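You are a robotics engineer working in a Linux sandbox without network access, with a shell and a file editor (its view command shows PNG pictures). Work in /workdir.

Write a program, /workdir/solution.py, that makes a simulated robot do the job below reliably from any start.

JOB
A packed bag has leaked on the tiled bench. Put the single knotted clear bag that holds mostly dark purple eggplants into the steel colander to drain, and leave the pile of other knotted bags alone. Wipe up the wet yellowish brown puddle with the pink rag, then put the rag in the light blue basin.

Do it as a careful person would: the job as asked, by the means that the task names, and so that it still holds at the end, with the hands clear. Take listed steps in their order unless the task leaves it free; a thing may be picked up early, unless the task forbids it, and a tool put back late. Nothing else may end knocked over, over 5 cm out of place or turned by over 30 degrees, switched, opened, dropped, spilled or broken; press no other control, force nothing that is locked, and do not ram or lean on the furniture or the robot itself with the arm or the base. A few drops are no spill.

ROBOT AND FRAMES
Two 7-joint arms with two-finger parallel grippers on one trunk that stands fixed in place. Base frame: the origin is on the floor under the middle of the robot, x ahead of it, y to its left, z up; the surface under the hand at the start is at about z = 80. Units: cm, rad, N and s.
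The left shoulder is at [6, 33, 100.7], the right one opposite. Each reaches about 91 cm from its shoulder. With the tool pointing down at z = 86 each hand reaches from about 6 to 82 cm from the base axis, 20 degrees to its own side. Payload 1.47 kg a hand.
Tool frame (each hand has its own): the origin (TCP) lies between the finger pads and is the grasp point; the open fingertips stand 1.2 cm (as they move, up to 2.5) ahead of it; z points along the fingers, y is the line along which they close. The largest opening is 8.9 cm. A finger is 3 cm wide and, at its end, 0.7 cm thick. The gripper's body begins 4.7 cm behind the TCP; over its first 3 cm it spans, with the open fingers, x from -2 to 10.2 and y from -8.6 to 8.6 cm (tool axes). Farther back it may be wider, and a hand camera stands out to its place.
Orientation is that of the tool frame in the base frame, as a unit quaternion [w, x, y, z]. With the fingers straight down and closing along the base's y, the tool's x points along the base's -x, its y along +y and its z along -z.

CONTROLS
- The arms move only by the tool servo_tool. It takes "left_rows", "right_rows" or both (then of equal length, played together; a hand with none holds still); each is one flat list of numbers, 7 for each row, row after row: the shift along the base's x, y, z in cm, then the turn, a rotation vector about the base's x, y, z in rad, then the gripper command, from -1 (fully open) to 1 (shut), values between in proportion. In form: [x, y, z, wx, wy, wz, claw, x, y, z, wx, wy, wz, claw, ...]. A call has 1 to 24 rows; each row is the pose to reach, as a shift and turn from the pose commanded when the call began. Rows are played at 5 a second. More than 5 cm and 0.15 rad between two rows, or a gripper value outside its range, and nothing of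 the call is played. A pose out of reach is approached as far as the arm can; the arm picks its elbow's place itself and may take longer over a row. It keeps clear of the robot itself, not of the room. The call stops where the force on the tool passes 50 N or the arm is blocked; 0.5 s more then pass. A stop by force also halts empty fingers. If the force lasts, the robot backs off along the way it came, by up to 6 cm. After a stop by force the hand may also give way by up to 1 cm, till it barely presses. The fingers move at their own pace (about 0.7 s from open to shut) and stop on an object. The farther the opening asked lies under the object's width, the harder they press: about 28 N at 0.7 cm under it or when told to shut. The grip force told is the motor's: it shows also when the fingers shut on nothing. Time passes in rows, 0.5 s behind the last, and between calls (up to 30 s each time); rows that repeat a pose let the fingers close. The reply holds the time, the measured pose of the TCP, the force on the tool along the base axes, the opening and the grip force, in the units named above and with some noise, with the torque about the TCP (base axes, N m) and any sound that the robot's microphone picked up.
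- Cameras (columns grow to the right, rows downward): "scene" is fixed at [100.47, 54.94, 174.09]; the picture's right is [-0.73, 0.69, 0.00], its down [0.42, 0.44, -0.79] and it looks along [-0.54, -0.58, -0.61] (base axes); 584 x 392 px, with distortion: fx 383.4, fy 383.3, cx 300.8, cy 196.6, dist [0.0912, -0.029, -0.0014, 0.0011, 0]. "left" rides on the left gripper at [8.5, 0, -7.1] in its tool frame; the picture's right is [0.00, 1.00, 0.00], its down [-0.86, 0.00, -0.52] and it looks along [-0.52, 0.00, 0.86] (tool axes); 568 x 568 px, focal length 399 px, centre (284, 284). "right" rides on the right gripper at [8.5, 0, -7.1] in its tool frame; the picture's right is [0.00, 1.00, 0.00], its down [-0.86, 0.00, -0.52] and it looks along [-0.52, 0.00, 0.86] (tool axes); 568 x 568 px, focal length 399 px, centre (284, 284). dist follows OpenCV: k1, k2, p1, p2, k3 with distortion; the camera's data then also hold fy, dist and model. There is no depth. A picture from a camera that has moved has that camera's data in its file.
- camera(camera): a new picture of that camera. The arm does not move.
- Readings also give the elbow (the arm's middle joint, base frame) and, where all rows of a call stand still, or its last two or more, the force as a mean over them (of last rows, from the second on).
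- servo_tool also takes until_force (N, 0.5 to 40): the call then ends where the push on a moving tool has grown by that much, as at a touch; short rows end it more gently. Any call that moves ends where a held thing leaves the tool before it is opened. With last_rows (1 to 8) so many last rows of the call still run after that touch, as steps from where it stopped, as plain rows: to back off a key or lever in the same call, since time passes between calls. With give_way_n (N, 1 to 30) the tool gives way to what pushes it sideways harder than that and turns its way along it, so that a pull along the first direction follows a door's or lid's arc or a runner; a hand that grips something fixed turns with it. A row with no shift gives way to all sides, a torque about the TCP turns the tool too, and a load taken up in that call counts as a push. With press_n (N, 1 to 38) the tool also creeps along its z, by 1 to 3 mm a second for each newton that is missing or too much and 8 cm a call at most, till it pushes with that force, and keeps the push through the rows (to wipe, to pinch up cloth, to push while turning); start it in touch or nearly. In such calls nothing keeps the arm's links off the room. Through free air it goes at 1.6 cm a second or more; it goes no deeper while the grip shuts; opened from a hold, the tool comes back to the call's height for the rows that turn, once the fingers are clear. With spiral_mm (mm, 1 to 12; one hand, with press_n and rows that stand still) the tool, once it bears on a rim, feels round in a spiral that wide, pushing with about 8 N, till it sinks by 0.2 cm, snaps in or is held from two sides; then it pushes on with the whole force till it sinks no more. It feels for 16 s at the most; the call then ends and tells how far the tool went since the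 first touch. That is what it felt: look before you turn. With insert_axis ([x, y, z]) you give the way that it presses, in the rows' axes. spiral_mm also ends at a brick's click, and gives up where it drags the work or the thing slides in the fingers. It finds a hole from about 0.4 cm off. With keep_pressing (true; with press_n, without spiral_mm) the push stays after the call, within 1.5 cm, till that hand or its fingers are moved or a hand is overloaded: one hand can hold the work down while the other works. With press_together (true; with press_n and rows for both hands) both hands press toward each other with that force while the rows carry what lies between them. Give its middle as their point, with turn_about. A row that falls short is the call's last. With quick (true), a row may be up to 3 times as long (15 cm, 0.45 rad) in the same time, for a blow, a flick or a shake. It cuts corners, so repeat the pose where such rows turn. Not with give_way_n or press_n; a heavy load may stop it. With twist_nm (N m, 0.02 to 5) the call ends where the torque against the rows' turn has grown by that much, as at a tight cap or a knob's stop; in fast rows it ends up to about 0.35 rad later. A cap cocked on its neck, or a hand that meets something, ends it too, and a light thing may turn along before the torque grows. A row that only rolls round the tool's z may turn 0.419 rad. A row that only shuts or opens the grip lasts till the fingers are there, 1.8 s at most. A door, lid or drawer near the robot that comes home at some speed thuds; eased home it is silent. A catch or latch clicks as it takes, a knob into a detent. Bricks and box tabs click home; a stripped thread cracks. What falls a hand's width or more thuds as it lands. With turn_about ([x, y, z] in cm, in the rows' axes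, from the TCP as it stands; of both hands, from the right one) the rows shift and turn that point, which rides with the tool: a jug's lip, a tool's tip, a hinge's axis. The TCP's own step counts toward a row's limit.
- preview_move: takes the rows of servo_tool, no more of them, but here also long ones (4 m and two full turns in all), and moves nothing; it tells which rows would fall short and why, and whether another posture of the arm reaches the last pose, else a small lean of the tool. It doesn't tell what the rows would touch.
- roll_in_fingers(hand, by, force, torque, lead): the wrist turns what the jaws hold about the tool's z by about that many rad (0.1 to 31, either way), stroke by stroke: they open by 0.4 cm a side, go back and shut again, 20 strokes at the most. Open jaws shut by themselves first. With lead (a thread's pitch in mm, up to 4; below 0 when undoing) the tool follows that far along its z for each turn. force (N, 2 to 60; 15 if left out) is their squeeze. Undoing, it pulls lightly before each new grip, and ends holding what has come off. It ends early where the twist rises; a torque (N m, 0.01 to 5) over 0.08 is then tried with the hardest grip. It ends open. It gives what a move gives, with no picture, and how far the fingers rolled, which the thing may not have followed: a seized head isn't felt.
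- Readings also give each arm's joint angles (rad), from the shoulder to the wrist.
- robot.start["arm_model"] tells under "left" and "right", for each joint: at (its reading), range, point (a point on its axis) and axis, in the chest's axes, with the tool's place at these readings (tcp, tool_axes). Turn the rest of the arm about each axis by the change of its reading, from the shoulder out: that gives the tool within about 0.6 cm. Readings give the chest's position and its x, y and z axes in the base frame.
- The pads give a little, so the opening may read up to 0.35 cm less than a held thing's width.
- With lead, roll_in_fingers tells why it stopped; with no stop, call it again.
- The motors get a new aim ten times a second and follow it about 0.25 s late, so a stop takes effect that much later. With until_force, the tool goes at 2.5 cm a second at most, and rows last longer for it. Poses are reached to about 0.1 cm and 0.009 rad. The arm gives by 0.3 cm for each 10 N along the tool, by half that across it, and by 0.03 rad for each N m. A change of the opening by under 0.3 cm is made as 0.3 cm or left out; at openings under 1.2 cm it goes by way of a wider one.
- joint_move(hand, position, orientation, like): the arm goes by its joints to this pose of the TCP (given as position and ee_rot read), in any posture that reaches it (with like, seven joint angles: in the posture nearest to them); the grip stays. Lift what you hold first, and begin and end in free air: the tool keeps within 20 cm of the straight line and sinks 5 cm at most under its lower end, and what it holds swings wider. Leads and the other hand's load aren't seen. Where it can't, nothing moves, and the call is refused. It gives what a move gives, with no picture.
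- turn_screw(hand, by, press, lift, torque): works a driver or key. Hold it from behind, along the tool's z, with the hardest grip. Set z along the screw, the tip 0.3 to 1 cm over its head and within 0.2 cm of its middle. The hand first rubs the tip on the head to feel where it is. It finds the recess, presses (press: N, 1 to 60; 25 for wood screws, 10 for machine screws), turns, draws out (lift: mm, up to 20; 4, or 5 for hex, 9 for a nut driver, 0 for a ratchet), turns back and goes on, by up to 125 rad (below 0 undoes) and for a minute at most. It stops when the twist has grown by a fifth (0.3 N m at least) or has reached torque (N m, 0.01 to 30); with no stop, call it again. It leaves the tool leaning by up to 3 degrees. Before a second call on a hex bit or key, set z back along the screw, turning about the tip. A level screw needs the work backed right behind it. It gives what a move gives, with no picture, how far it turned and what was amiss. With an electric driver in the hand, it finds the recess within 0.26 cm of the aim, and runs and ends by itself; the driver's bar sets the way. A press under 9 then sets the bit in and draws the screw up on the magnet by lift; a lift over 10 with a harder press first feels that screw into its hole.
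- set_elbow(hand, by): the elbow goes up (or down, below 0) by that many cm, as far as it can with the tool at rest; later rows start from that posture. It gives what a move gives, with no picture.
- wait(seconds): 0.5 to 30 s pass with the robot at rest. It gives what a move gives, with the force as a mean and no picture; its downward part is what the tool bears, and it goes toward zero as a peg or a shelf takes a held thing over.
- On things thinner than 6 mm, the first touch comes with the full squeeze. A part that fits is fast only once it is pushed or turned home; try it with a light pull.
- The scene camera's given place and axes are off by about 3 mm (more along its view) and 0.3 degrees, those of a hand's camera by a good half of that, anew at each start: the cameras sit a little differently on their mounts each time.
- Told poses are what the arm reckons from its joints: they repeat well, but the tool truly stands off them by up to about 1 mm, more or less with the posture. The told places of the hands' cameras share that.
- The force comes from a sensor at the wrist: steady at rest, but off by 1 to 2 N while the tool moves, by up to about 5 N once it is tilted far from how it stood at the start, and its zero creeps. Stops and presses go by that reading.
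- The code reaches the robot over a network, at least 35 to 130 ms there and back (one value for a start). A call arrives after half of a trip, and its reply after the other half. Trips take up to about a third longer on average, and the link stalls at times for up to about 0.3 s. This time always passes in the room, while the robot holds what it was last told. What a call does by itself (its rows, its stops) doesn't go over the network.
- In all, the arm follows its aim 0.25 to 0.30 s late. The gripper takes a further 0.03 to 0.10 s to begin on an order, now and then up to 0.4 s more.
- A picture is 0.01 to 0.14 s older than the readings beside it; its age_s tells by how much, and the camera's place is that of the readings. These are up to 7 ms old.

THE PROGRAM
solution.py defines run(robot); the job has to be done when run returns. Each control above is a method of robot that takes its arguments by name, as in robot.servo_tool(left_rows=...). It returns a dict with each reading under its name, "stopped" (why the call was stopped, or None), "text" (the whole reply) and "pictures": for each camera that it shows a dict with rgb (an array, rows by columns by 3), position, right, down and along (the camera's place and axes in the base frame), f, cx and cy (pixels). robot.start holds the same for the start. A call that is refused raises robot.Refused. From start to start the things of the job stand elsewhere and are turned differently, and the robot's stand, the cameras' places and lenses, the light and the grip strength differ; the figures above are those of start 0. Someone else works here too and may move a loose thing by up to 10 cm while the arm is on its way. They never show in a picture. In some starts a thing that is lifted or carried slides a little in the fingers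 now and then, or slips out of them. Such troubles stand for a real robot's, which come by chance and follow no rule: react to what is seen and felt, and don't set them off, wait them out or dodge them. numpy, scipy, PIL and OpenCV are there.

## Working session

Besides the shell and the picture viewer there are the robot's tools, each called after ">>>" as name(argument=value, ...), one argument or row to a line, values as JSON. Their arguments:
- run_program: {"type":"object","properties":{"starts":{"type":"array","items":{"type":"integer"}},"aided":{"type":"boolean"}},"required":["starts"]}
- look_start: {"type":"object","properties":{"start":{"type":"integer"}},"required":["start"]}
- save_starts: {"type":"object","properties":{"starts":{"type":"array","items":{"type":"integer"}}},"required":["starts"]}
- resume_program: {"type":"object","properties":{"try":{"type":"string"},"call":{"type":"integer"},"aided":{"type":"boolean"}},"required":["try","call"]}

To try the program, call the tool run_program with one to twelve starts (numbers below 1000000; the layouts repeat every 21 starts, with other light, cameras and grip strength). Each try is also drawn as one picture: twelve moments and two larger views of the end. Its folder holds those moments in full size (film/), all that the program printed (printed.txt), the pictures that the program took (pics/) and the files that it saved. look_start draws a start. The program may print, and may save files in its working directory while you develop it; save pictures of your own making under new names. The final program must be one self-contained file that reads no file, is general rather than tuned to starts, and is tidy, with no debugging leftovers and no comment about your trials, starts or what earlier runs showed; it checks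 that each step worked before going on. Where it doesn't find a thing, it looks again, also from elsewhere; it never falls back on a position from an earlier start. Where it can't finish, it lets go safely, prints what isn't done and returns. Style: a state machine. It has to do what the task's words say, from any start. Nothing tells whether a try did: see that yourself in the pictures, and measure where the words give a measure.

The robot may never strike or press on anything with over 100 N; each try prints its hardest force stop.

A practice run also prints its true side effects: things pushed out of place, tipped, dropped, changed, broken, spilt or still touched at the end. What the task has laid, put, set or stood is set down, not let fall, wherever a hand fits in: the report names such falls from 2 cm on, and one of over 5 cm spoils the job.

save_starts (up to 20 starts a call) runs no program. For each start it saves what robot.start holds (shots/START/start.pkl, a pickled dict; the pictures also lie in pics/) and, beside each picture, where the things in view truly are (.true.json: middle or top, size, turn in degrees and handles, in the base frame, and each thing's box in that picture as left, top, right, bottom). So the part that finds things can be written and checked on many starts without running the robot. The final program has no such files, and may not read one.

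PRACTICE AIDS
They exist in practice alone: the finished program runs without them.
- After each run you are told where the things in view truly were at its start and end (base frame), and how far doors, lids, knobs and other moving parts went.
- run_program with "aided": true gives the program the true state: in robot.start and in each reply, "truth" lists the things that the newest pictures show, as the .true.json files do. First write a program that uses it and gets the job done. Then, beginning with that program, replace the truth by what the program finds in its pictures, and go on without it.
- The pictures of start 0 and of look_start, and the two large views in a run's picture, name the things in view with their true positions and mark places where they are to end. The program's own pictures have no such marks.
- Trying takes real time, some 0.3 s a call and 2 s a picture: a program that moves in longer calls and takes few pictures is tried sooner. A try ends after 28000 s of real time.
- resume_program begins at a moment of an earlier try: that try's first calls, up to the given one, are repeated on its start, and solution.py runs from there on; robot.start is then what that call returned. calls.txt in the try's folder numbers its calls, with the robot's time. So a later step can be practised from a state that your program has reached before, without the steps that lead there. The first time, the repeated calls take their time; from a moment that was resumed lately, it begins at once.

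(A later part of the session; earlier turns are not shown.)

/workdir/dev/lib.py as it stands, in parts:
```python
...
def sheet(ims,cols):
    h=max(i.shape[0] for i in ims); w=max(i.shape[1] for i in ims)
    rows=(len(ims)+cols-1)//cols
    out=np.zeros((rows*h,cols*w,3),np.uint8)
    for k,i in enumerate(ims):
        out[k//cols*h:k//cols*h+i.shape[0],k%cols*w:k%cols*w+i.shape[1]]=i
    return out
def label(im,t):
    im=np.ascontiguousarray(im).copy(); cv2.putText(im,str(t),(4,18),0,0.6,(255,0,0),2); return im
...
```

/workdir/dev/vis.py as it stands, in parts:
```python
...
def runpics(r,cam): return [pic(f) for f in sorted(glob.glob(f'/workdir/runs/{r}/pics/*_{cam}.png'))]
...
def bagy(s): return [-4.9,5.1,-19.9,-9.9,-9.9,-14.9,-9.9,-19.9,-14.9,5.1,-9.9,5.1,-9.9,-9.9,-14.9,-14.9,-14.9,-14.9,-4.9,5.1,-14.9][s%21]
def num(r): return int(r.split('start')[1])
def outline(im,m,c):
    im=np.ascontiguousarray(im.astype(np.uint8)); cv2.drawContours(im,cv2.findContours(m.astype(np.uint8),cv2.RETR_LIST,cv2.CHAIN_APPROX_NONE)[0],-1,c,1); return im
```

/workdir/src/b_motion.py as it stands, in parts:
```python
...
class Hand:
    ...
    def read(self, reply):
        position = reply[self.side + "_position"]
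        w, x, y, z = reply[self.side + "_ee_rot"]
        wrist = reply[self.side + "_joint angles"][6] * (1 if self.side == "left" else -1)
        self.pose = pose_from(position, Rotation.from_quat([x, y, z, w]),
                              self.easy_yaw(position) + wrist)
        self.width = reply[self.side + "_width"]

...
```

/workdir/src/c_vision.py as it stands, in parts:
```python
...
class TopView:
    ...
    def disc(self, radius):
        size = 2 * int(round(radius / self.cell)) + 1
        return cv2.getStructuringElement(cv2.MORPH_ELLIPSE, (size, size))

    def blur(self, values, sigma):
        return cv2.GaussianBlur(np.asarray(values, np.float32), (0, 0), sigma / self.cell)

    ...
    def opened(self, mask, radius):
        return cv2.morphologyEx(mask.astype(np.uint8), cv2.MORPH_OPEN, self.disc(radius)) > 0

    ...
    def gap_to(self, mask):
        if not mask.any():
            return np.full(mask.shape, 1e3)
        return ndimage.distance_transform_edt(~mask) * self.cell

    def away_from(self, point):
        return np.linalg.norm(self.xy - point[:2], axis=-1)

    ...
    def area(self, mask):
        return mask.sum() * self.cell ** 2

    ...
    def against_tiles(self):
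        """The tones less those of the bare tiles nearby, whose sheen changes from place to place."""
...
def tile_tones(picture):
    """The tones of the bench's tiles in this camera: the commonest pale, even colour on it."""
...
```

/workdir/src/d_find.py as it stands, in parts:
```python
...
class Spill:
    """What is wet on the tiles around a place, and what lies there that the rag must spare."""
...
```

```bash
cd /workdir && cat src/c_vision.py src/d_find.py
```

```text
# ---------------------------------------------------------------------------------- vision

def project(picture, points):
    """Pixel coordinates of points in a picture; those it cannot show land outside of it."""
    offset = np.asarray(points, float) - picture["position"]
    depth = offset @ picture["along"]
    x = offset @ picture["right"] / np.maximum(depth, 1e-3)
    y = offset @ picture["down"] / np.maximum(depth, 1e-3)
    r2 = x * x + y * y
    if picture.get("dist") is not None:
        k1, k2, p1, p2, k3 = picture["dist"]
        gain = 1 + r2 * (k1 + r2 * (k2 + r2 * k3))
        x, y = (x * gain + 2 * p1 * x * y + p2 * (r2 + 2 * x * x),
                y * gain + 2 * p2 * x * y + p1 * (r2 + 2 * y * y))
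    pixels = np.stack([picture["f"] * x + picture["cx"],
                       picture.get("fy", picture["f"]) * y + picture["cy"]], -1)
    return np.where(((depth > 1) & (r2 < 2))[..., None], pixels, -9).astype(np.float32)


def tones(rgb):
    """Lightness, yellowness and greenness as logarithms, so that a colour cast only adds to them."""
    red, green, blue = np.moveaxis(np.log(np.asarray(rgb, np.float32) + 8), -1, 0)
    return np.stack([(red + green + blue) / 3, (red + green) / 2 - blue,
                     green - (red + blue) / 2], -1)


class TopView:
    """A picture redrawn from straight above, true to scale for whatever lies at height z."""

    def __init__(self, picture, z, middle, half, cell, tile=None):
        self.cell, self.z, self.eye = cell, z, np.asarray(picture["position"])
        self.corner = np.subtract(middle[:2], half)
        counts = np.round(2 * np.broadcast_to(half, 2) / cell).astype(int) + 1
        self.xy = self.corner + cell * np.moveaxis(np.indices(counts), 0, -1)
        pixels = project(picture, np.dstack([self.xy, np.full(counts, z)]))
        rgb = cv2.GaussianBlur(picture["rgb"].astype(np.float32), (0, 0), 0.8)
        self.rgb = cv2.remap(rgb, pixels, None, cv2.INTER_LINEAR, borderMode=cv2.BORDER_REPLICATE)
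        self.seen = ((pixels >= 1) & (pixels <= np.subtract(rgb.shape[1::-1], 2))).all(-1)
        self.tones = tones(self.rgb) - (0 if tile is None else tile)
        self.light, self.yellow, self.green = np.moveaxis(self.tones, -1, 0)

    def disc(self, radius):
        size = 2 * int(round(radius / self.cell)) + 1
        return cv2.getStructuringElement(cv2.MORPH_ELLIPSE, (size, size))

    def blur(self, values, sigma):
        return cv2.GaussianBlur(np.asarray(values, np.float32), (0, 0), sigma / self.cell)

    def mean_over(self, values, mask, sigma):
        """The local mean of the values in the mask; it fades to zero far from the mask."""
        return self.blur(values * mask, sigma) / (self.blur(mask, sigma) + 1e-3)

    def opened(self, mask, radius):
        return cv2.morphologyEx(mask.astype(np.uint8), cv2.MORPH_OPEN, self.disc(radius)) > 0

    def closed(self, mask, radius):
        return cv2.morphologyEx(mask.astype(np.uint8), cv2.MORPH_CLOSE, self.disc(radius)) > 0

    def gap_to(self, mask):
        if not mask.any():
            return np.full(mask.shape, 1e3)
        return ndimage.distance_transform_edt(~mask) * self.cell

    def away_from(self, point):
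        return np.linalg.norm(self.xy - point[:2], axis=-1)

    def hidden_by(self, middle, bowl):
        """The cells that a bowl standing at `middle` covers or hides from the camera."""
        hidden = np.zeros(self.seen.shape, bool)
        for share in np.linspace(0, 1, 5):
            scale = (self.eye[2] - self.z) / max(self.eye[2] - BENCH - share * (bowl.rim - BENCH), 1)
            hidden |= (self.away_from(self.eye[:2] + scale * (middle - self.eye[:2]))
                       < scale * bowl.radius * (0.6 + 0.45 * np.sqrt(share)))
        return hidden

    def area(self, mask):
        return mask.sum() * self.cell ** 2

    def blobs(self, mask, least_area):
        """The connected parts of a mask, largest first."""
        labels, count = ndimage.label(mask)
        sizes = np.bincount(labels.ravel(), minlength=count + 1)[1:] * self.cell ** 2
        return [labels == k + 1 for k in np.argsort(-sizes) if sizes[k] >= least_area]

    def hull(self, mask):
        filled = np.zeros(mask.shape, np.uint8)
        cv2.fillConvexPoly(filled, cv2.convexHull(cv2.findNonZero(mask.astype(np.uint8))), 1)
        return filled > 0

    def slopes(self, values, sigma):
        return np.gradient(self.blur(values, sigma), self.cell)

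    def crinkle(self):
        """How much fine detail there is around each cell."""
        return self.blur(np.minimum(abs(self.light - self.blur(self.light, 0.3)), 0.03), 0.35)

    def against_tiles(self):
        """The tones less those of the bare tiles nearby, whose sheen changes from place to place."""
        smooth = self.gap_to(~self.seen | (np.hypot(*self.slopes(self.light, 0.2)) > 0.12)) > 0.6
        bare = (smooth & (abs(self.light + 0.1) < 0.35) & (abs(self.yellow) < 0.05)
                & (abs(self.green - 0.01) < 0.06))
        for _ in range(2):
            light, yellow, green = (values - self.mean_over(values, bare, 3.5)
                                    for values in (self.light, self.yellow, self.green))
            bare &= self.gap_to(self.blur(green - yellow / 2, 0.4) > 0.012) > 0.8
        return light, yellow, green


def tile_tones(picture):
    """The tones of the bench's tiles in this camera: the commonest pale, even colour on it."""
    view = TopView(picture, BENCH, (48, 0), (24, 80), 0.5)
    even = view.seen & (np.hypot(*view.slopes(view.light, 0.5)) < 0.05)
    samples = view.tones[even & (view.light > np.percentile(view.light[view.seen], 70) - 0.35)]
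    tile = np.median(samples, 0)
    for width in (0.08, 0.05, 0.03, 0.03):
        weights = np.exp(-np.square((samples - tile)[:, 1:] / width).sum(1) / 2)
        tile = np.average(samples, 0, weights + 1e-9)
    return tile


@dataclass(frozen=True)
class Bowl:
    """A round vessel as the cameras know it."""
    name: str
    radius: float
    rim: float
    floor: float
    colour: callable


COLANDER = Bowl("colander", 11.1, BENCH + 12.4, BENCH + 2.5, lambda view: (
    (view.light < -0.25) & (view.light > -1.6) & (abs(view.yellow - 0.04) < 0.1) & (view.green < 0.12)))
BASIN = Bowl("basin", 9.7, BENCH + 11.8, BENCH + 0.8, lambda view: (
    (view.yellow < -0.12) & (view.light > -0.9) & (abs(view.green) < 0.2)))


def find_bowl(bowl, picture, tile, middle, half):
    """The middle of a bowl: a round edge of its size at rim height, with its colour inside."""
    view = TopView(picture, bowl.rim, middle, np.add(half, bowl.radius + 2), 0.25, tile)
    inside = view.gap_to(~view.seen) > 0.5
    slopes = [complex(1, 0) * dx + 1j * dy for dx, dy in
              (view.slopes(view.light, 0.25), view.slopes(2.5 * view.yellow, 0.25))]
    edges = inside * sum(s * s for s in slopes) / (sum(abs(s) ** 2 for s in slopes) + 0.1 ** 2)
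    reach = int((bowl.radius + 1.5) / view.cell)
    dx, dy = np.mgrid[-reach:reach + 1, -reach:reach + 1] * view.cell
    ring = np.exp(-np.square((np.hypot(dx, dy) - bowl.radius) / 0.35) / 2)
    disc = np.hypot(dx, dy) < bowl.radius - 1

    def total(values, kernel):
        return signal.fftconvolve(values, kernel / abs(kernel).sum(), "same").real

    roundness = total(edges, ring * np.exp(-2j * np.arctan2(dy, dx)))
    filling = total(bowl.colour(view) & inside, disc) / (total(inside, disc) + 0.05)
    score = roundness * np.clip(filling / 0.4, 0, 1)
    best = np.unravel_index(score.argmax(), score.shape)
    return view.xy[best] if score[best] > 0.3 else None


@dataclass
class Bag:
    """The dark bag: the middle of its fruit, their narrowest way, and points of other bags near it."""
    middle: np.ndarray
    across: float
    neighbours: np.ndarray


def bag_films(view):
    """Masks of the bags' film, which is crinkled and tints what is behind it, and of green fruit
    in it; also the lightness without the film's glints."""
    light, yellow, green = view.against_tiles()
    matt = view.blur(cv2.morphologyEx(light, cv2.MORPH_OPEN, view.disc(0.3)), 0.15)
    film = (view.seen & (view.blur(green - yellow / 2, 0.3) + 1.3 * view.crinkle() > 0.03)
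            & (light > -0.9) & (yellow > -0.15) & (green < 0.25))
    film = view.opened(ndimage.binary_fill_holes(view.closed(film, 0.4)), 0.8)
    green_fruit = view.opened(film & (view.blur(yellow + green, 0.25) > 0.06) & (matt < -0.05), 0.7)
    greens = np.zeros_like(film)
    for blob in view.blobs(view.closed(green_fruit, 1.2), 8):
        greens |= view.hull(blob)
    return film, greens, matt


def find_bag(picture, tile, middle, half, colander=None):
    """The bag of dark fruit that lies on the open tiles."""
    view = TopView(picture, BENCH + 2, middle, half, 0.15 if np.max(half) < 25 else 0.22, tile)
    film, greens, matt = bag_films(view)
    free = film & (view.gap_to(greens) > 0.9)
    if colander is not None:
        free &= ~view.hidden_by(colander, COLANDER)
    tiles = (view.light > -0.45) & (abs(view.yellow) < 0.06) & (abs(view.green) < 0.07) & ~film
    best, best_score = None, 0.3
    for core in view.blobs(view.opened(free, 2.4), 35):
        body = free & (view.gap_to(core) < 1)
        gap = view.gap_to(body)
        around = (gap > 1.5) & (gap < 4) & (view.gap_to(greens) > 2.5)
        darkness = -np.percentile(matt[body], 35)
        score = (tiles & view.seen)[around].mean() * min(darkness / 0.2, 1)
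        if (view.area(body) < 115 and darkness < 0.55 and score > best_score
                and np.percentile(view.crinkle()[core], 30) > 0.008):
            fruit = view.opened(body & (matt < -0.5 * darkness), 0.6) | (view.gap_to(~core) > 2)
            best, best_score = (body, view.hull(fruit)), score
    if best is None:
        return None
    body, fruit = best
    points = view.xy[fruit]
    across = narrowest_way(points)
    axes = np.array([unit(across), unit(across + np.pi / 2)])
    middles = [(spread.min(0) + spread.max(0)) / 2 for spread in (points @ axes.T, view.xy[body] @ axes.T)]
    others = film & (view.gap_to(greens) < 2.5) & (view.gap_to(body) > 0.8)
    return Bag(np.average(middles, 0, (2, 1)) @ axes, across, view.xy[others][::7])


def bag_lies_in(picture, tile, colander):
    """Whether a wide patch of film covers the steel inside the colander."""
    view = TopView(picture, COLANDER.floor + 2, colander, 10, 0.15, tile)
    tint = view.blur(view.green - view.yellow / 2, 0.3)
    film = view.seen & (tint > -0.025) & (tint < 0.09) & (view.blur(view.light, 0.3) > -0.7)
    return view.area(view.opened(view.closed(film, 0.3), 2) & (view.away_from(colander) < 8.5)) > 25


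def pink(view):
    return view.seen & (view.green < -0.21) & (view.yellow < 0.15 - 0.3 * view.green) & (view.light > -1.2)


def find_rag(picture, tile, middle, half):
    """The points that the pink rag covers."""
    view = TopView(picture, BENCH + 1, middle, half, 0.25, tile)
    patches = view.opened(pink(view), 0.25)
    rag = max((blob & patches for blob in view.blobs(view.gap_to(patches) < 3, 40)),
              key=view.area, default=patches)
    return view.xy[view.hull(rag)] if view.area(rag) > 6 else None


def rag_lies_in(picture, tile, basin):
    """Whether pink shows within the basin's rim, and none on it or beside it."""
    view = TopView(picture, BASIN.rim, basin, 15, 0.125, tile)
    patches, within = view.opened(pink(view), 0.125), view.away_from(basin) < BASIN.radius - 0.2
    return view.area(patches & within) > 1 and view.area(patches & ~within) < 0.5


def pink_at_fingertips(picture, tile):
    """Whether the hand's camera sees the rag just ahead of the shut fingers."""
    _, _, green = np.moveaxis(tones(picture["rgb"][170:400, 150:420]) - tile, -1, 0)
    return (green < -0.2).mean() > 0.04


def find_puddle(picture, tile, middle, half):
    """The points that the puddle covers: an even, yellowish brown patch among the tiles."""
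    view = TopView(picture, BENCH, middle, half, 0.2, tile)
    wet = view.seen & (view.yellow > 0.09) & (view.green > 0.02) & (view.light > -0.7)
    for blob in view.blobs(view.opened(ndimage.binary_fill_holes(view.closed(wet, 0.3)), 0.9), 15):
        gap = view.gap_to(blob)
        around = view.seen & (gap > 1) & (gap < 3)
        _, yellow, green = np.median(view.tones[blob], 0)
        pale = (view.light > -0.4) & (abs(view.yellow) < 0.16) & (view.green < 0.06)
        if (view.area(blob) < 250 and 0.17 * yellow < green < 0.6 * yellow
                and view.light[blob].std() < 0.1 and pale[around].mean() > 0.7):
            return view.xy[blob]
    return None


class Spill:
    """What is wet on the tiles around a place, and what lies there that the rag must spare."""

    def __init__(self, picture, tile, middle):
        view = self.view = TopView(picture, BENCH, middle, 17, 0.125, tile)
        light, yellow, green = view.against_tiles()
        warmth = view.blur(yellow - 3.3 * green, 0.15)
        self.cloth = view.opened(view.seen & (warmth > 0.08) & (yellow > 0.03), 0.8)
        film, greens, _ = bag_films(TopView(picture, BENCH + 1.5, middle, 17, view.cell, tile))
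        self.bags = film & (view.gap_to(greens) < 3.5)
        stain = view.blur(yellow, 0.1)
        self.wet = view.opened(
            view.seen & (stain > 0.04) & (warmth < 0.08) & (light < -0.02) & (light > -0.3 - 1.5 * stain)
            & (view.gap_to(self.cloth) > 0.4) & ~self.bags & (view.away_from(middle) < 15), 0.125)
        self.area = view.area(self.wet)
```

```bash
cd /workdir && cat src/e_job.py
```

```text
# ---------------------------------------------------------------------------------- planning

def bowl_intrusion(xy, yaw, span, bowls):
    """How far the body of a lowered gripper, `span` to each side, would reach into the bowls."""
    ahead, aside = unit(yaw), unit(yaw + np.pi / 2)
    corners = [(-10.2, 3), (-10.2, -3), (-2, span), (-2, -span), (2, span), (2, -span), (4.5, 0)]
    gaps = [np.linalg.norm(xy + a * ahead + b * aside - middle, axis=-1) - bowl.radius
            for a, b in corners for bowl, middle in bowls.items()]
    return np.maximum(0, 2 - np.min(gaps, 0))


def plan_grasp(hand, middle, across, neighbours, bowls):
    """Place and yaw to close across a thing, with the fingers and the body clear of the rest."""
    easy = hand.easy_yaw(middle)
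    square = nearest_turn(across + np.pi / 2, easy, np.pi)

    def cost(choice):
        shift, turn, flip = choice
        yaw = square + turn + flip
        xy = middle + shift * unit(yaw)
        pads = [xy + side * unit(yaw + np.pi / 2) + along * unit(yaw)
                for side in (-4.8, 4.8) for along in (-1.2, 0, 1.2)]
        room = cdist(pads, neighbours).min() if len(neighbours) else np.inf
        return (0.5 * abs(shift) + 3 * abs(turn) + 0.1 * abs(yaw - easy) + 2 * max(0, 2 - room)
                + 50 * (abs(yaw - easy) > 2.2)
                + 5 * bowl_intrusion(xy, yaw, 8.6, bowls))

    shift, turn, flip = min(product(np.arange(-4, 5) * 0.3, np.arange(-6, 7) * 0.2,
                                    (-np.pi, 0, np.pi)), key=cost)
    return middle + shift * unit(square + turn + flip), square + turn + flip


def plan_strokes(wet, room, progress):
    """Strokes to and fro over the wet points, lane after lane, kept to the points in `room`."""
    axes = np.array([unit(progress), unit(progress + np.pi / 2)])
    lane_of, along = (wet @ axes.T).T
    count = int(np.ptp(lane_of) / LANE) + 1
    lanes = (lane_of.min() + lane_of.max()) / 2 + LANE * (np.arange(count) - (count - 1) / 2)
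    path = []
    for number, lane in enumerate(lanes):
        covered = along[abs(lane_of - lane) < 0.75 * LANE]
        if len(covered):
            first, last = covered.min() - 0.3, covered.max() + 0.3
            stops = np.linspace(first, last, int(last - first) + 2)
            path += [[lane, stop] for stop in (stops[::-1] if number % 2 else stops)]
    return room[cKDTree(room).query(np.array(path) @ axes)[1]]


# ---------------------------------------------------------------------------------- the job

class Unfinished(Exception):
    """The job cannot be taken any further."""


class Interrupted(Exception):
    """A move ended early, or a hand has lost its load."""


class Job:
    """The state machine. Each state is a method that returns the next one, or None at the end."""

    def __init__(self, robot):
        self.rig = Rig(robot)
        self.left, self.right = self.rig.left, self.rig.right
        self.refused = robot.Refused
        self.tile = {camera: tile_tones(picture) for camera, picture in robot.start["pictures"].items()}
        self.to_do = [BAG_STEP, WIPE_STEP, RAG_STEP]
        self.bowls = {}
        self.bag = self.rag = self.puddle = self.spill = None
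        self.rounds = 0
        self.doubted = False

    def run(self, state):
        visits = Counter()
        try:
            while state is not None:
                visits[state] += 1
                if visits[state] > MOST_VISITS:
                    raise Unfinished(f"too many tries to {state.__name__.replace('_', ' ')}")
                try:
                    state = state()
                except (Interrupted, self.refused):
                    state = self.recover
        except Unfinished as reason:
            print(f"Giving up: {reason}.")
            self.let_go()
        print(f"Not done: {'; '.join(self.to_do)}." if self.to_do else "The job is done.")

    # ------------------------------------------------------------------ looking

    def look(self, camera):
        return self.rig.picture(camera), self.tile[camera]

    def overlook(self, hand, xy, height):
        """Aim a hand's camera at a place, from as nearly above it as the arm reaches."""
        eye = xy - unit(hand.outward(xy)) * (4 + max(0, distance(xy, hand.shoulder) - 66))
        self.travel(hand, hand.looking(np.r_[eye, BENCH + height], np.r_[xy, BENCH], hand.easy_yaw(xy)))

    def search(self, name, find, hand, use_scene=True):
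        """Look for a thing from where the cameras are, then from stations over the bench."""
        for station in (None, *STATIONS[hand.side]):
            if station is not None:
                self.park(self.right if hand is self.left else self.left)
                self.overlook(hand, np.array(station), 42)
            for camera in ("scene", hand.side) if use_scene else (hand.side,):
                found = find(*self.look(camera), *BENCH_AREA)
                if found is not None:
                    return found
        raise Unfinished(f"the {name} was not found")

    def search_bowl(self, bowl, hand):
        self.bowls[bowl] = self.search(bowl.name, partial(find_bowl, bowl), hand)

    def see_bowl(self, bowl, camera, half=14):
        """Look for a bowl around its last place; a sighting becomes its new place."""
        middle = find_bowl(bowl, *self.look(camera), self.bowls[bowl], half)
        if middle is not None:
            self.bowls[bowl] = middle
        return middle is not None

    def see_bag(self):
        return find_bag(*self.look("left"), self.bag.middle, 16, self.bowls[COLANDER])

    def has_moved(self, middle, before, slack):
        """Whether the last look before a grasp asks for measuring anew; it is heeded once in a row."""
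        self.doubted = not self.doubted and (middle is None or distance(middle, before) > slack)
        return self.doubted

    def watch(self, offset):
        """Put the left hand's camera at this offset from the puddle, aimed at it."""
        aim = np.r_[self.puddle.mean(0), BENCH]
        self.travel(self.left, self.left.looking(aim + offset, aim, self.left.easy_yaw(aim) + 1.4))

    # ------------------------------------------------------------------ moving

    def go(self, hand, *waypoints, step=4.0, **options):
        loaded = hand.loaded
        if not self.rig.move(hand, *waypoints, step=step, **options) or loaded and not hand.loaded:
            raise Interrupted

    def travel(self, hand, pose, step=4.0):
        """Go to a pose by a way that passes over everything on the bench."""
        height = RAG_CLEAR if hand is self.right and hand.loaded else CLEAR
        if not hand.stands_at(pose):
            route = [hand.raised(end, height) for end in (hand.pose, pose) if end[2] < height - 1]
            self.go(hand, *route, pose, step=step)

    def park(self, hand):
        xy = PARKING[hand.side]
        self.travel(hand, hand.at(xy, BENCH + 38, hand.easy_yaw(xy)))

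    def lower(self, hand, z, force):
        """Go down to z, or until the hand bears on something; gives the height reached."""
        self.rig.move(hand, np.r_[hand.pose[:2], z, hand.pose[3:]], step=0.5, until_force=force)
        return hand.pose[2]

    def over_bowl(self, hand, bowl, z, tilt=0.2):
        """A pose over a bowl's middle, tilted so that the hand's camera stays clear of the rim."""
        yaw = hand.pose[3]
        return np.r_[self.bowls[bowl] + 0.8 * unit(yaw), z, yaw, -tilt * unit(yaw)]

    def bring_to(self, bowl, hand, high, low):
        """Bring a load over a bowl. False unless the cameras then see the bowl right under it."""
        if not self.see_bowl(bowl, "scene"):
            self.search_bowl(bowl, hand)
        middle = self.bowls[bowl]
        yaw = hand.easy_yaw(middle) + np.clip(hand.pose[3] - hand.easy_yaw(middle), -1.9, 1)
        self.travel(hand, hand.at(middle, high, yaw), step=2.5)
        seen = self.see_bowl(bowl, hand.side, 4)
        self.go(hand, self.over_bowl(hand, bowl, low), step=2)
        again = find_bowl(bowl, *self.look("scene"), middle, 14)
        return seen if again is None else distance(again, middle) < 2

    # ------------------------------------------------------------------ states: the bag

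    def survey(self):
        self.puddle = self.search("puddle", find_puddle, self.left)
        self.search_bowl(COLANDER, self.left)
        self.search_bowl(BASIN, self.right)
        return self.seek_bag

    def seek_bag(self):
        self.park(self.right)
        find = partial(find_bag, colander=self.bowls[COLANDER])
        self.bag = self.search("bag of eggplants", find, self.left, use_scene=False)
        return self.sight_bag

    def sight_bag(self):
        """Measure the bag from above."""
        aim = self.bag.middle
        self.overlook(self.left, aim, 34)
        self.see_bowl(COLANDER, "scene")
        bag = self.see_bag()
        if bag is None:
            return self.seek_bag
        self.bag = bag
        return self.grasp_bag if distance(bag.middle, aim) < 3 else self.sight_bag

    def grasp_bag(self):
        """Take the bag round its fruit, and lift it far enough to tell that they are held."""
        hand, bag = self.left, self.bag
        xy, yaw = plan_grasp(hand, bag.middle, bag.across, bag.neighbours, self.bowls)
        self.travel(hand, hand.at(xy, BENCH + 12, yaw))
        near = self.see_bag()
        if self.has_moved(near and near.middle, bag.middle, 2):
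            return self.sight_bag
        self.go(hand, hand.at(xy, BENCH + 9))
        if self.lower(hand, BENCH + 2.8, 8) > BENCH + 3.6:
            return self.sight_bag
        for opening in (7.5, 5.5, 0):
            self.rig.grip(hand, opening)
        if hand.width > 3:
            self.go(hand, hand.at(xy, BENCH + 8), step=0.7)
        if hand.width > 3:
            return self.carry_bag
        self.lower(hand, BENCH + 3, 2.5)
        self.rig.grip(hand, OPEN, rows=4)
        return self.sight_bag

    def carry_bag(self):
        arrived = self.bring_to(COLANDER, self.left, BENCH + 25, COLANDER.rim + 5)
        return self.set_bag if arrived else self.carry_bag

    def set_bag(self):
        """Lower the bag until the colander bears it, then let go."""
        hand = self.left
        if self.lower(hand, COLANDER.floor + 2.4, 2.5) > COLANDER.floor + 8.5 and hand.loaded:
            return self.carry_bag
        self.rig.grip(hand, OPEN, rows=4)
        self.go(hand, hand.raised(hand.pose, COLANDER.rim + 5), step=1.5)
        return self.check_bag

    def check_bag(self):
        hand = self.left
        self.travel(hand, hand.at(self.bowls[COLANDER], BENCH + 25))
        if not self.see_bowl(COLANDER, "left", 5):
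            self.search_bowl(COLANDER, hand)
            return self.check_bag
        if not bag_lies_in(*self.look("left"), self.bowls[COLANDER]):
            return self.seek_bag
        self.to_do.remove(BAG_STEP)
        return self.seek_rag

    # ------------------------------------------------------------------ states: the puddle

    def seek_rag(self):
        self.park(self.left)
        self.rag = self.search("pink rag", find_rag, self.right)
        return self.sight_rag

    def short_of_rag(self, back, z):
        """A pose from which the right hand's camera sees the rag ahead of the fingers."""
        hand, middle = self.right, self.rag.mean(0)
        lean = min(hand.lean_needed(np.r_[middle, BENCH + 2]), 0.6)
        xy = middle - back * min(lean / 0.5, 1) * unit(hand.outward(middle))
        return hand.at(xy, z, hand.easy_yaw(middle), lean)

    def sight_rag(self):
        aim = self.rag.mean(0)
        self.travel(self.right, self.short_of_rag(14, BENCH + 26))
        self.see_bowl(BASIN, "scene")
        rag = find_rag(*self.look("right"), aim, 22)
        if rag is None:
            return self.seek_rag
        self.rag = rag
        return self.pinch_rag if distance(rag.mean(0), aim) < 6 else self.sight_rag

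    def pinch_pose(self):
        """Where the open fingers are to come down on the rag: far out, in the basin, or near by."""
        hand, middle = self.right, self.rag.mean(0)
        outward = unit(hand.outward(middle))
        xy = middle - 0.14 * np.ptp(self.rag @ outward) * outward
        lean = hand.lean_needed(np.r_[xy + 1.5 * outward, BENCH])
        if lean > 0.1:
            return hand.at(xy, BENCH + 6, hand.easy_yaw(xy), lean)
        if distance(middle, self.bowls[BASIN]) < BASIN.radius - 3:
            return self.over_bowl(hand, BASIN, BASIN.rim, tilt=0.35)
        bags = [] if self.spill is None else self.spill.view.xy[self.spill.bags][::9]
        xy, yaw = plan_grasp(hand, middle, narrowest_way(self.rag), bags, self.bowls)
        return hand.at(xy, BENCH + 8, yaw)

    def pinch_rag(self):
        """Set the open fingers on the rag, gather a fold between them, and draw it up."""
        hand, middle = self.right, self.rag.mean(0)
        self.go(hand, self.short_of_rag(6, BENCH + 15))
        near = find_rag(*self.look("right"), middle, 22)
        if self.has_moved(None if near is None else near.mean(0), middle, 3.5):
            return self.sight_rag
        pose = self.pinch_pose()
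        self.go(hand, hand.raised(pose, BENCH + 15), pose, step=2)
        if np.ptp(self.rag, axis=0).max() < 16 and self.lower(hand, BENCH + 3.1, 3):
            self.rig.grip(hand, 0, rows=5)
        if not hand.loaded:
            self.rig.grip(hand, OPEN, rows=1)
            self.lower(hand, BENCH + 0.8, 4)
            self.rig.grip(hand, 0, rows=6, press_n=6)
        back = np.r_[pose[4:], 0, 0, 0, 0] * (pose[4:] @ unit(hand.outward(pose)) > 0)
        self.rig.move(hand, hand.raised(pose - 5 * back, BENCH + 13),
                      hand.raised(pose - 22 * back, RAG_CLEAR), step=2)
        if hand.loaded and pink_at_fingertips(*self.look("right")):
            return self.inspect if WIPE_STEP in self.to_do else self.carry_rag
        self.rig.grip(hand, OPEN)
        return self.sight_rag

    def inspect(self):
        """Hold the rag aside and look for what is wet; it takes two viewpoints to call the bench dry."""
        hand, middle = self.right, self.puddle.mean(0)
        self.travel(hand, hand.at(middle + RAG_ASIDE, RAG_CLEAR, hand.easy_yaw(middle) + 0.5), step=3)
        for offset in WATCH_FROM:
            self.watch(offset)
            self.spill = Spill(*self.look("left"), middle)
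            if self.rounds == 0 and self.spill.area > 20:
                self.puddle = self.spill.view.xy[self.spill.wet]
            if self.rounds < 2 or self.spill.area > (0.2 if self.rounds < 4 else 1):
                return self.wipe if self.rounds < MOST_ROUNDS else self.carry_rag
        self.to_do.remove(WIPE_STEP)
        return self.carry_rag

    def wipe(self):
        """One round: let the rag soak amid the wet, then go over all of that lengthwise and across."""
        hand, spill, view = self.right, self.spill, self.spill.view
        middle, yaw = self.puddle.mean(0), hand.pose[3]
        self.watch(STAND_BACK)
        self.see_bowl(BASIN, "scene")
        room = view.xy[(view.gap_to(spill.bags) > 3.2) & (view.gap_to(spill.cloth) > 1.5)
                       & (bowl_intrusion(view.xy, yaw, 6, self.bowls) == 0)]
        wet = np.vstack([view.xy[spill.wet], self.puddle]) if self.rounds < 2 else view.xy[spill.wet]
        progress = bearing(middle - view.xy[spill.bags].mean(0)) if spill.bags.any() else 0
        start = room[cdist(room, [wet.mean(0)]).argmin()]
        self.travel(hand, hand.at(start, BENCH + 7), step=3)
        if self.lower(hand, BENCH + 2.2, 3) > BENCH + 5.5:
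            raise Interrupted
        self.rig.grip(hand, 0, rows=20 if self.rounds == 0 else 5, press_n=WIPE_FORCE)
        for turn in (0, np.pi / 2):
            strokes = [np.r_[xy, hand.pose[2:]] for xy in plan_strokes(wet, room, progress + turn)]
            self.go(hand, *strokes, step=1.3, press_n=WIPE_FORCE)
        self.go(hand, hand.at(start, hand.pose[2] + 8), step=1.5)
        self.rounds += 1
        return self.inspect

    # ------------------------------------------------------------------ states: the rag

    def carry_rag(self):
        self.park(self.left)
        arrived = self.bring_to(BASIN, self.right, RAG_CLEAR + 4, RAG_CLEAR - 1)
        return self.set_rag if arrived else self.carry_rag

    def set_rag(self):
        """Lower the rag until it lies heaped on the basin's floor, then let go."""
        hand = self.right
        self.go(hand, self.over_bowl(hand, BASIN, BASIN.rim + 7), step=1.5)
        if self.lower(hand, BASIN.floor + 4.5, 3) > BASIN.floor + 8 and hand.loaded:
            return self.carry_rag
        self.rig.grip(hand, 5, rows=5)
        self.go(hand, hand.raised(hand.pose, BASIN.rim + 6), step=1.2)
        self.rig.grip(hand, OPEN)
        return self.check_rag

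    def check_rag(self):
        hand = self.right
        self.travel(hand, hand.at(self.bowls[BASIN], RAG_CLEAR))
        if not self.see_bowl(BASIN, "right", 5):
            self.search_bowl(BASIN, hand)
            return self.check_rag
        if not rag_lies_in(*self.look("right"), self.bowls[BASIN]):
            return self.seek_rag
        self.to_do.remove(RAG_STEP)
        return self.withdraw

    def withdraw(self):
        self.park(self.left)
        self.park(self.right)

    # ------------------------------------------------------------------ trouble

    def recover(self):
        """Rise clear, and take the job up again according to what the hands still hold."""
        for hand in (self.left, self.right):
            if hand.opening < OPEN and not hand.loaded:
                self.rig.grip(hand, 5)
            if hand.pose[2] < CLEAR - 1:
                self.rig.move(hand, hand.raised(hand.pose, CLEAR), step=2)
            if hand.opening < OPEN and not hand.loaded:
                self.rig.grip(hand, OPEN)
        if BASIN not in self.bowls:
            return self.survey
        if BAG_STEP in self.to_do:
            return self.carry_bag if self.left.loaded else self.check_bag
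        if RAG_STEP not in self.to_do:
            return self.withdraw
        if WIPE_STEP in self.to_do:
            return self.inspect if self.right.loaded else self.seek_rag
        return self.carry_rag if self.right.loaded else self.check_rag

    def let_go(self):
        """Set down what is still held, the bag where it lay and the rag on the puddle's place."""
        for hand in (self.left, self.right):
            with suppress(Interrupted, self.refused):
                if hand.loaded:
                    place = self.bag.middle if hand is self.left else self.puddle.mean(0)
                    self.travel(hand, hand.at(place, BENCH + 11), step=2.5)
                    self.lower(hand, BENCH + 3, 3)
                self.rig.grip(hand, OPEN, rows=4)
                self.park(hand)


def run(robot):
    job = Job(robot)
    job.run(job.survey)
```

```bash
cd /workdir && cat dev/vis.py dev/t5.py dev/tr.sh; cat src/z_trace.py; ls runs
```

```text
from lib import *
exec(open('/workdir/src/a_head.py').read()+open('/workdir/src/b_motion.py').read()+open('/workdir/src/c_vision.py').read()+open('/workdir/src/d_find.py').read())
def g(a): return np.dstack([np.clip(a,0,255).astype(np.uint8)]*3)
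def runpics(r,cam): return [pic(f) for f in sorted(glob.glob(f'/workdir/runs/{r}/pics/*_{cam}.png'))]
R10=[os.path.basename(f) for f in sorted(glob.glob('/workdir/runs/010_*'))]
def bagy(s): return [-4.9,5.1,-19.9,-9.9,-9.9,-14.9,-9.9,-19.9,-14.9,5.1,-9.9,5.1,-9.9,-9.9,-14.9,-14.9,-14.9,-14.9,-4.9,5.1,-14.9][s%21]
def num(r): return int(r.split('start')[1])
def outline(im,m,c):
    im=np.ascontiguousarray(im.astype(np.uint8)); cv2.drawContours(im,cv2.findContours(m.astype(np.uint8),cv2.RETR_LIST,cv2.CHAIN_APPROX_NONE)[0],-1,c,1); return im
from vis import *
for r,idx in (('011_start0',range(7,11)),('011_start2',range(7,13)),('011_start11',range(7,11)),('011_start4',[7])):
    P=runpics(r,'left'); t=tile_tones(P[0]); print(r,[round(Spill(P[i],t,np.array([41,bagy(num(r))-16.1])).area,2) for i in idx if i<len(P)])
#!/bin/bash
# tr.sh run from to : trace without pictures and without the wiping rows
grep -v " pic " /workdir/runs/$1/trace.txt | awk -v a=${2:-0} -v b=${3:-9999} '$1>=a && $1<=b' | grep -vE " r \[[-0-9.]+, [-0-9.]+, 8[23]\.[0-9]+, .* fz [3-7]\.[0-9] el [0-9]+ $" | sed 's/stopped in row/row/; s/the force on the tool changed by as much as was asked.*/touch/' | cut -c1-${4:-175}


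def _trace():
    log = open("trace.txt", "w")
    clock = {"t": 0, "n": 0}
    def say(*a):
        print(f"{clock['t']:6.1f} #{clock['n']}", *a, file=log, flush=True)
    def short(v):
        if isinstance(v, Bag): return f"Bag{v.middle.round(1)} {nearest_turn(v.across,0,np.pi):.2f}"
        if isinstance(v, np.ndarray): return str(v.round(1)) if v.ndim == 1 else f"pts{v.mean(0).round(1)} {np.ptp(v,axis=0).round(1)}"
        return str(v)
    def wrap_find(name):
        f = globals()[name]
        def g(*a, **k):
            r = f(*a, **k); say("   ", name, a[0].name if name == "find_bowl" else "", short(r)); return r
        globals()[name] = g
    for n in ("find_bowl", "find_bag", "find_rag", "find_puddle", "bag_lies_in", "rag_lies_in", "pink_at_fingertips"): wrap_find(n)
    def play(self, hand, poses, **options):
        r = self.robot.servo_tool(**{hand.side + "_rows": hand.rows(poses)}, **options)
        self.left.read(r); self.right.read(r); clock["t"] = r["time"]; clock["n"] += 1
        s = hand.side
        say("  ", s[0], hand.pose.round(2).tolist(), "w", hand.width, "g", r[s + "_grasp_force"], "fz", r[s + "_wrist_force"][2], "el", round(r[s + "_elbow"][2]), r["stopped"] or "")
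        return not r["stopped"]
    Rig.play = play
    def picture(self, camera):
        r = self.robot.camera(camera=camera); clock["n"] += 1
        say("  pic", camera, [(t["name"][:7], t["centre"]) for t in r.get("truth", []) if t["name"] != "dotted cloth"])
        return r["pictures"][camera]
    Rig.picture = picture
    init = Spill.__init__
    def init2(self, *a):
        init(self, *a); say("    spill", round(self.area, 2))
        im = np.clip(self.view.rgb, 0, 255).astype(np.uint8).copy()
        for m, c in ((self.wet, (255, 0, 0)), (self.cloth, (0, 0, 255)), (self.bags, (0, 160, 0))):
            cv2.drawContours(im, cv2.findContours(m.astype(np.uint8), cv2.RETR_LIST, cv2.CHAIN_APPROX_NONE)[0], -1, c, 1)
        cv2.imwrite(f"spill_{clock['n']:03d}.png", im[..., ::-1])
    Spill.__init__ = init2
    import functools
    def wrap_state(name):
        f = getattr(Job, name)
        @functools.wraps(f)
        def g(self):
            say(name.upper()); return f(self)
        setattr(Job, name, g)
    for n in ("survey seek_bag sight_bag grasp_bag carry_bag set_bag check_bag seek_puddle seek_rag sight_rag pinch_rag wipe inspect "
              "carry_rag set_rag check_rag withdraw recover let_go").split():
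        if hasattr(Job, n): wrap_state(n)
_trace()
003_start2
004_start2
005_start0
005_start3
005_start4
005_start6
006_start2
006_start3
007_start3
010_start10
010_start16
010_start23
010_start28
010_start4
010_start43
010_start62
010_start75
011_start0
011_start11
011_start2
011_start4
012_start0
012_start1
012_start10
012_start11
012_start2
012_start3
012_start4
012_start5
012_start7
012_start8
012_start9
```

```bash
cd /workdir/dev && cat lib.py && cat > t6.py <<'EOF'
from vis import *
ims=[]
for r,idx in (('011_start0',range(7,11)),('011_start11',range(7,11)),('011_start2',range(7,11))):
    P=runpics(r,'left'); t=tile_tones(P[0])
    for i in idx:
        if i>=len(P): continue
        s=Spill(P[i],t,np.array([41,bagy(num(r))-16.1]))
        im=np.clip(s.view.rgb,0,255)
        im=outline(im,s.wet,(255,0,0)); im=outline(im,s.cloth,(0,0,255)); im=outline(im,s.bags,(0,160,0))
        im=cv2.resize(im,None,fx=1.3,fy=1.3)
        ims.append(label(im,f'{r[4:]} {i} {s.area:.2f} {np.round(P[i]["position"]-[41,bagy(num(r))-16.1,80])}'))
sheet(ims,4,'/workdir/pics/t6.png')
EOF
python t6.py
```

```text
import pickle, json, numpy as np, cv2
def load(s): return pickle.load(open(f'/workdir/shots/{s}/start.pkl','rb'))
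def truth(s,cam='scene'): return json.load(open(f'/workdir/shots/{s}/pics/000_{cam}.true.json'))['things']
def save(name,rgb): cv2.imwrite(name,np.ascontiguousarray(rgb[...,::-1]))
def sheet(ims,cols):
    h=max(i.shape[0] for i in ims); w=max(i.shape[1] for i in ims)
    rows=(len(ims)+cols-1)//cols
    out=np.zeros((rows*h,cols*w,3),np.uint8)
    for k,i in enumerate(ims):
        out[k//cols*h:k//cols*h+i.shape[0],k%cols*w:k%cols*w+i.shape[1]]=i
    return out
def label(im,t):
    im=np.ascontiguousarray(im).copy(); cv2.putText(im,str(t),(4,18),0,0.6,(255,0,0),2); return im
import glob, os
def rd(f): return cv2.imread(f)[...,::-1]
def pic(f):
    d=json.load(open(f.replace('.png','.json'))); d={k:(np.array(v) if isinstance(v,list) else v) for k,v in d.items()}; d['rgb']=np.ascontiguousarray(rd(f)); return d
def runsheet(run,pat='*',cols=4,scale=1.,out='/workdir/dev/s0.png',sel=slice(None)):
    fs=sorted(glob.glob(f'/workdir/runs/{run}*/pics/{pat}.png'))[sel]
    save(out,sheet([label(cv2.resize(rd(f),None,fx=scale,fy=scale,interpolation=cv2.INTER_AREA),os.path.basename(f)[:-4]) for f in fs],cols))
def ray(p,u,v):
    if p.get('dist') is not None:
        K=np.array([[p['f'],0,p['cx']],[0,p.get('fy',p['f']),p['cy']],[0,0,1]])
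        x,y=cv2.undistortPoints(np.array([[[u,v]]],float),K,np.array(p['dist'],float))[0,0]
    else: x,y=(u-p['cx'])/p['f'],(v-p['cy'])/p['f']
    d=p['along']+x*p['right']+y*p['down']; return d/np.linalg.norm(d)
def proj(p,X):
    D=np.asarray(X,float)-p['position']; z=D@p['along']; x=D@p['right']/z; y=D@p['down']/z
    if p.get('dist') is not None:
        k1,k2,p1,p2,k3=p['dist']; r=x*x+y*y; g=1+k1*r+k2*r*r+k3*r**3
        x,y=x*g+2*p1*x*y+p2*(r+2*x*x),y*g+p1*(r+2*y*y)+2*p2*x*y
    return np.stack([p['f']*x+p['cx'],p.get('fy',p['f'])*y+p['cy']],-1)
def tri(obs):
    A=np.zeros((3,3));b=np.zeros(3)
    for p,u,v in obs:
        d=ray(p,u,v);M=np.eye(3)-np.outer(d,d);A+=M;b+=M@p['position']
    return np.linalg.solve(A,b)
def ortho(p,x0,x1,y0,y1,z,res=0.1):
    X,Y=np.meshgrid(np.arange(x0,x1,res),np.arange(y0,y1,res),indexing='ij')
    uv=proj(p,np.stack([X,Y,X*0+z],-1)).astype(np.float32)
    return cv2.remap(p['rgb'],uv[...,0],uv[...,1],cv2.INTER_LINEAR)Traceback (most recent call last):
  File "/workdir/dev/t6.py", line 12, in <module>
    sheet(ims,4,'/workdir/pics/t6.png')
    ~~~~~^^^^^^^^^^^^^^^^^^^^^^^^^^^^^^
TypeError: sheet() takes 2 positional arguments but 3 were given
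```

```bash
cd /workdir/dev && sed -i "s#^sheet(ims,4,.*#save('/workdir/pics/t6.png',sheet(ims,4))#" t6.py && python t6.py
```

```text
(no output)
```

View /workdir/pics/t6.png

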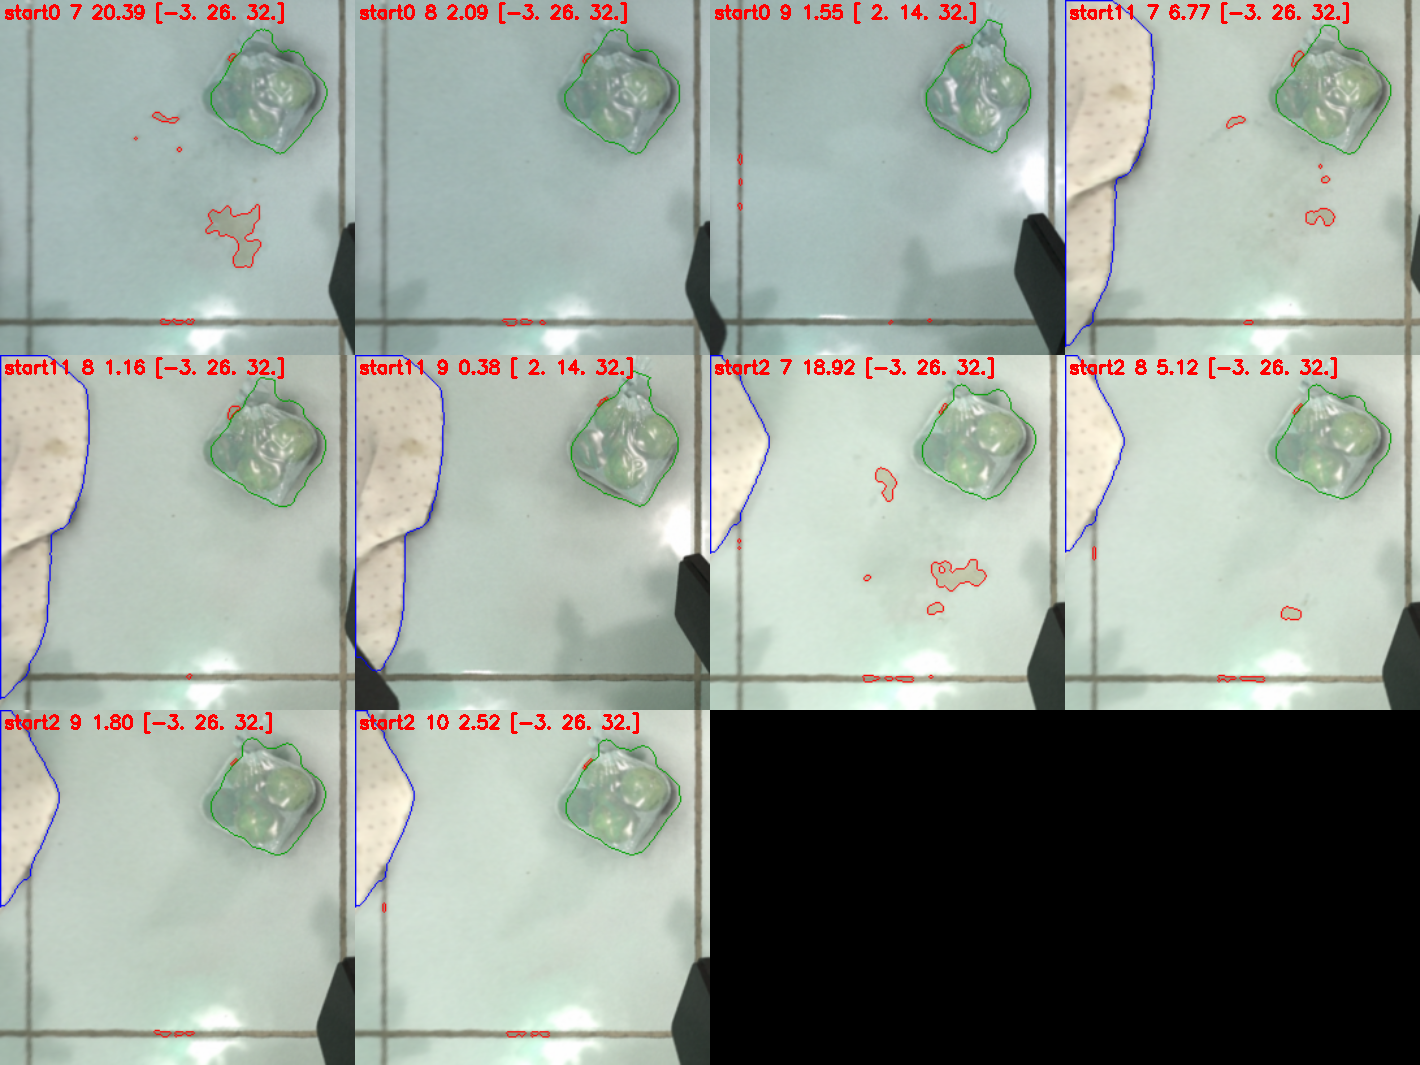

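```bash
cd /workdir && python - <<'EOF'
import re
p='src/d_find.py'; s=open(p).read()
old=s[s.index("        stain = view.blur(yellow, 0.1)"):]
new='''        grout = cv2.morphologyEx(light, cv2.MORPH_BLACKHAT, view.disc(0.6)) > 0.2
        glaze = view.seen & (view.gap_to(grout | self.bags) > 0.7) & (view.gap_to(self.cloth) > 0.4)
        stain = view.blur(yellow, 0.1)
        self.wet = view.opened(glaze & (stain > 0.04) & (warmth < 0.08) & (light < -0.02)
                               & (light > -0.3 - 1.5 * stain) & (view.away_from(middle) < 13), 0.125)
        self.area = view.area(self.wet)
'''
s=s.replace(old,new); open(p,'w').write(s)
EOF
cd dev && python t5.py && cat > t7.py <<'EOF'
from vis import *
for r,i in (('011_start0',7),('011_start11',7),('011_start2',7)):
    P=runpics(r,'left'); t=tile_tones(P[0]); m=np.array([41,bagy(num(r))-16.1])
    s=Spill(P[i],t,m); v=s.view; light,yellow,green=v.against_tiles()
    bh=cv2.morphologyEx(light, cv2.MORPH_BLACKHAT, v.disc(0.6))
    line=(abs(v.xy[...,0]-m[0]-13.75)<0.6)&(abs(v.xy[...,1]-m[1])<10)
    print(r,'wet bh max',bh[s.wet].max().round(2),'wet light',np.percentile(light[s.wet],[1,50]).round(2),'grout bh per column min/med',np.percentile(np.where(line,bh,0).max(0)[line.any(0)],[0,10,50]).round(2))
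EOF
python t7.py
```

```text
011_start0 [np.float64(18.55), np.float64(0.0), np.float64(0.0)]
011_start2 [np.float64(15.91), np.float64(2.17), np.float64(0.0), np.float64(0.0), np.float64(0.0), np.float64(0.0)]
011_start11 [np.float64(5.36), np.float64(0.0), np.float64(0.0)]
011_start4 [np.float64(61.48)]
011_start0 wet bh max 0.16 wet light [-0.19 -0.12] grout bh per column min/med [0.3  0.37 0.49]
011_start11 wet bh max 0.19 wet light [-0.18 -0.14] grout bh per column min/med [0.31 0.39 0.49]
011_start2 wet bh max 0.15 wet light [-0.16 -0.12] grout bh per column min/med [0.3  0.38 0.48]
```

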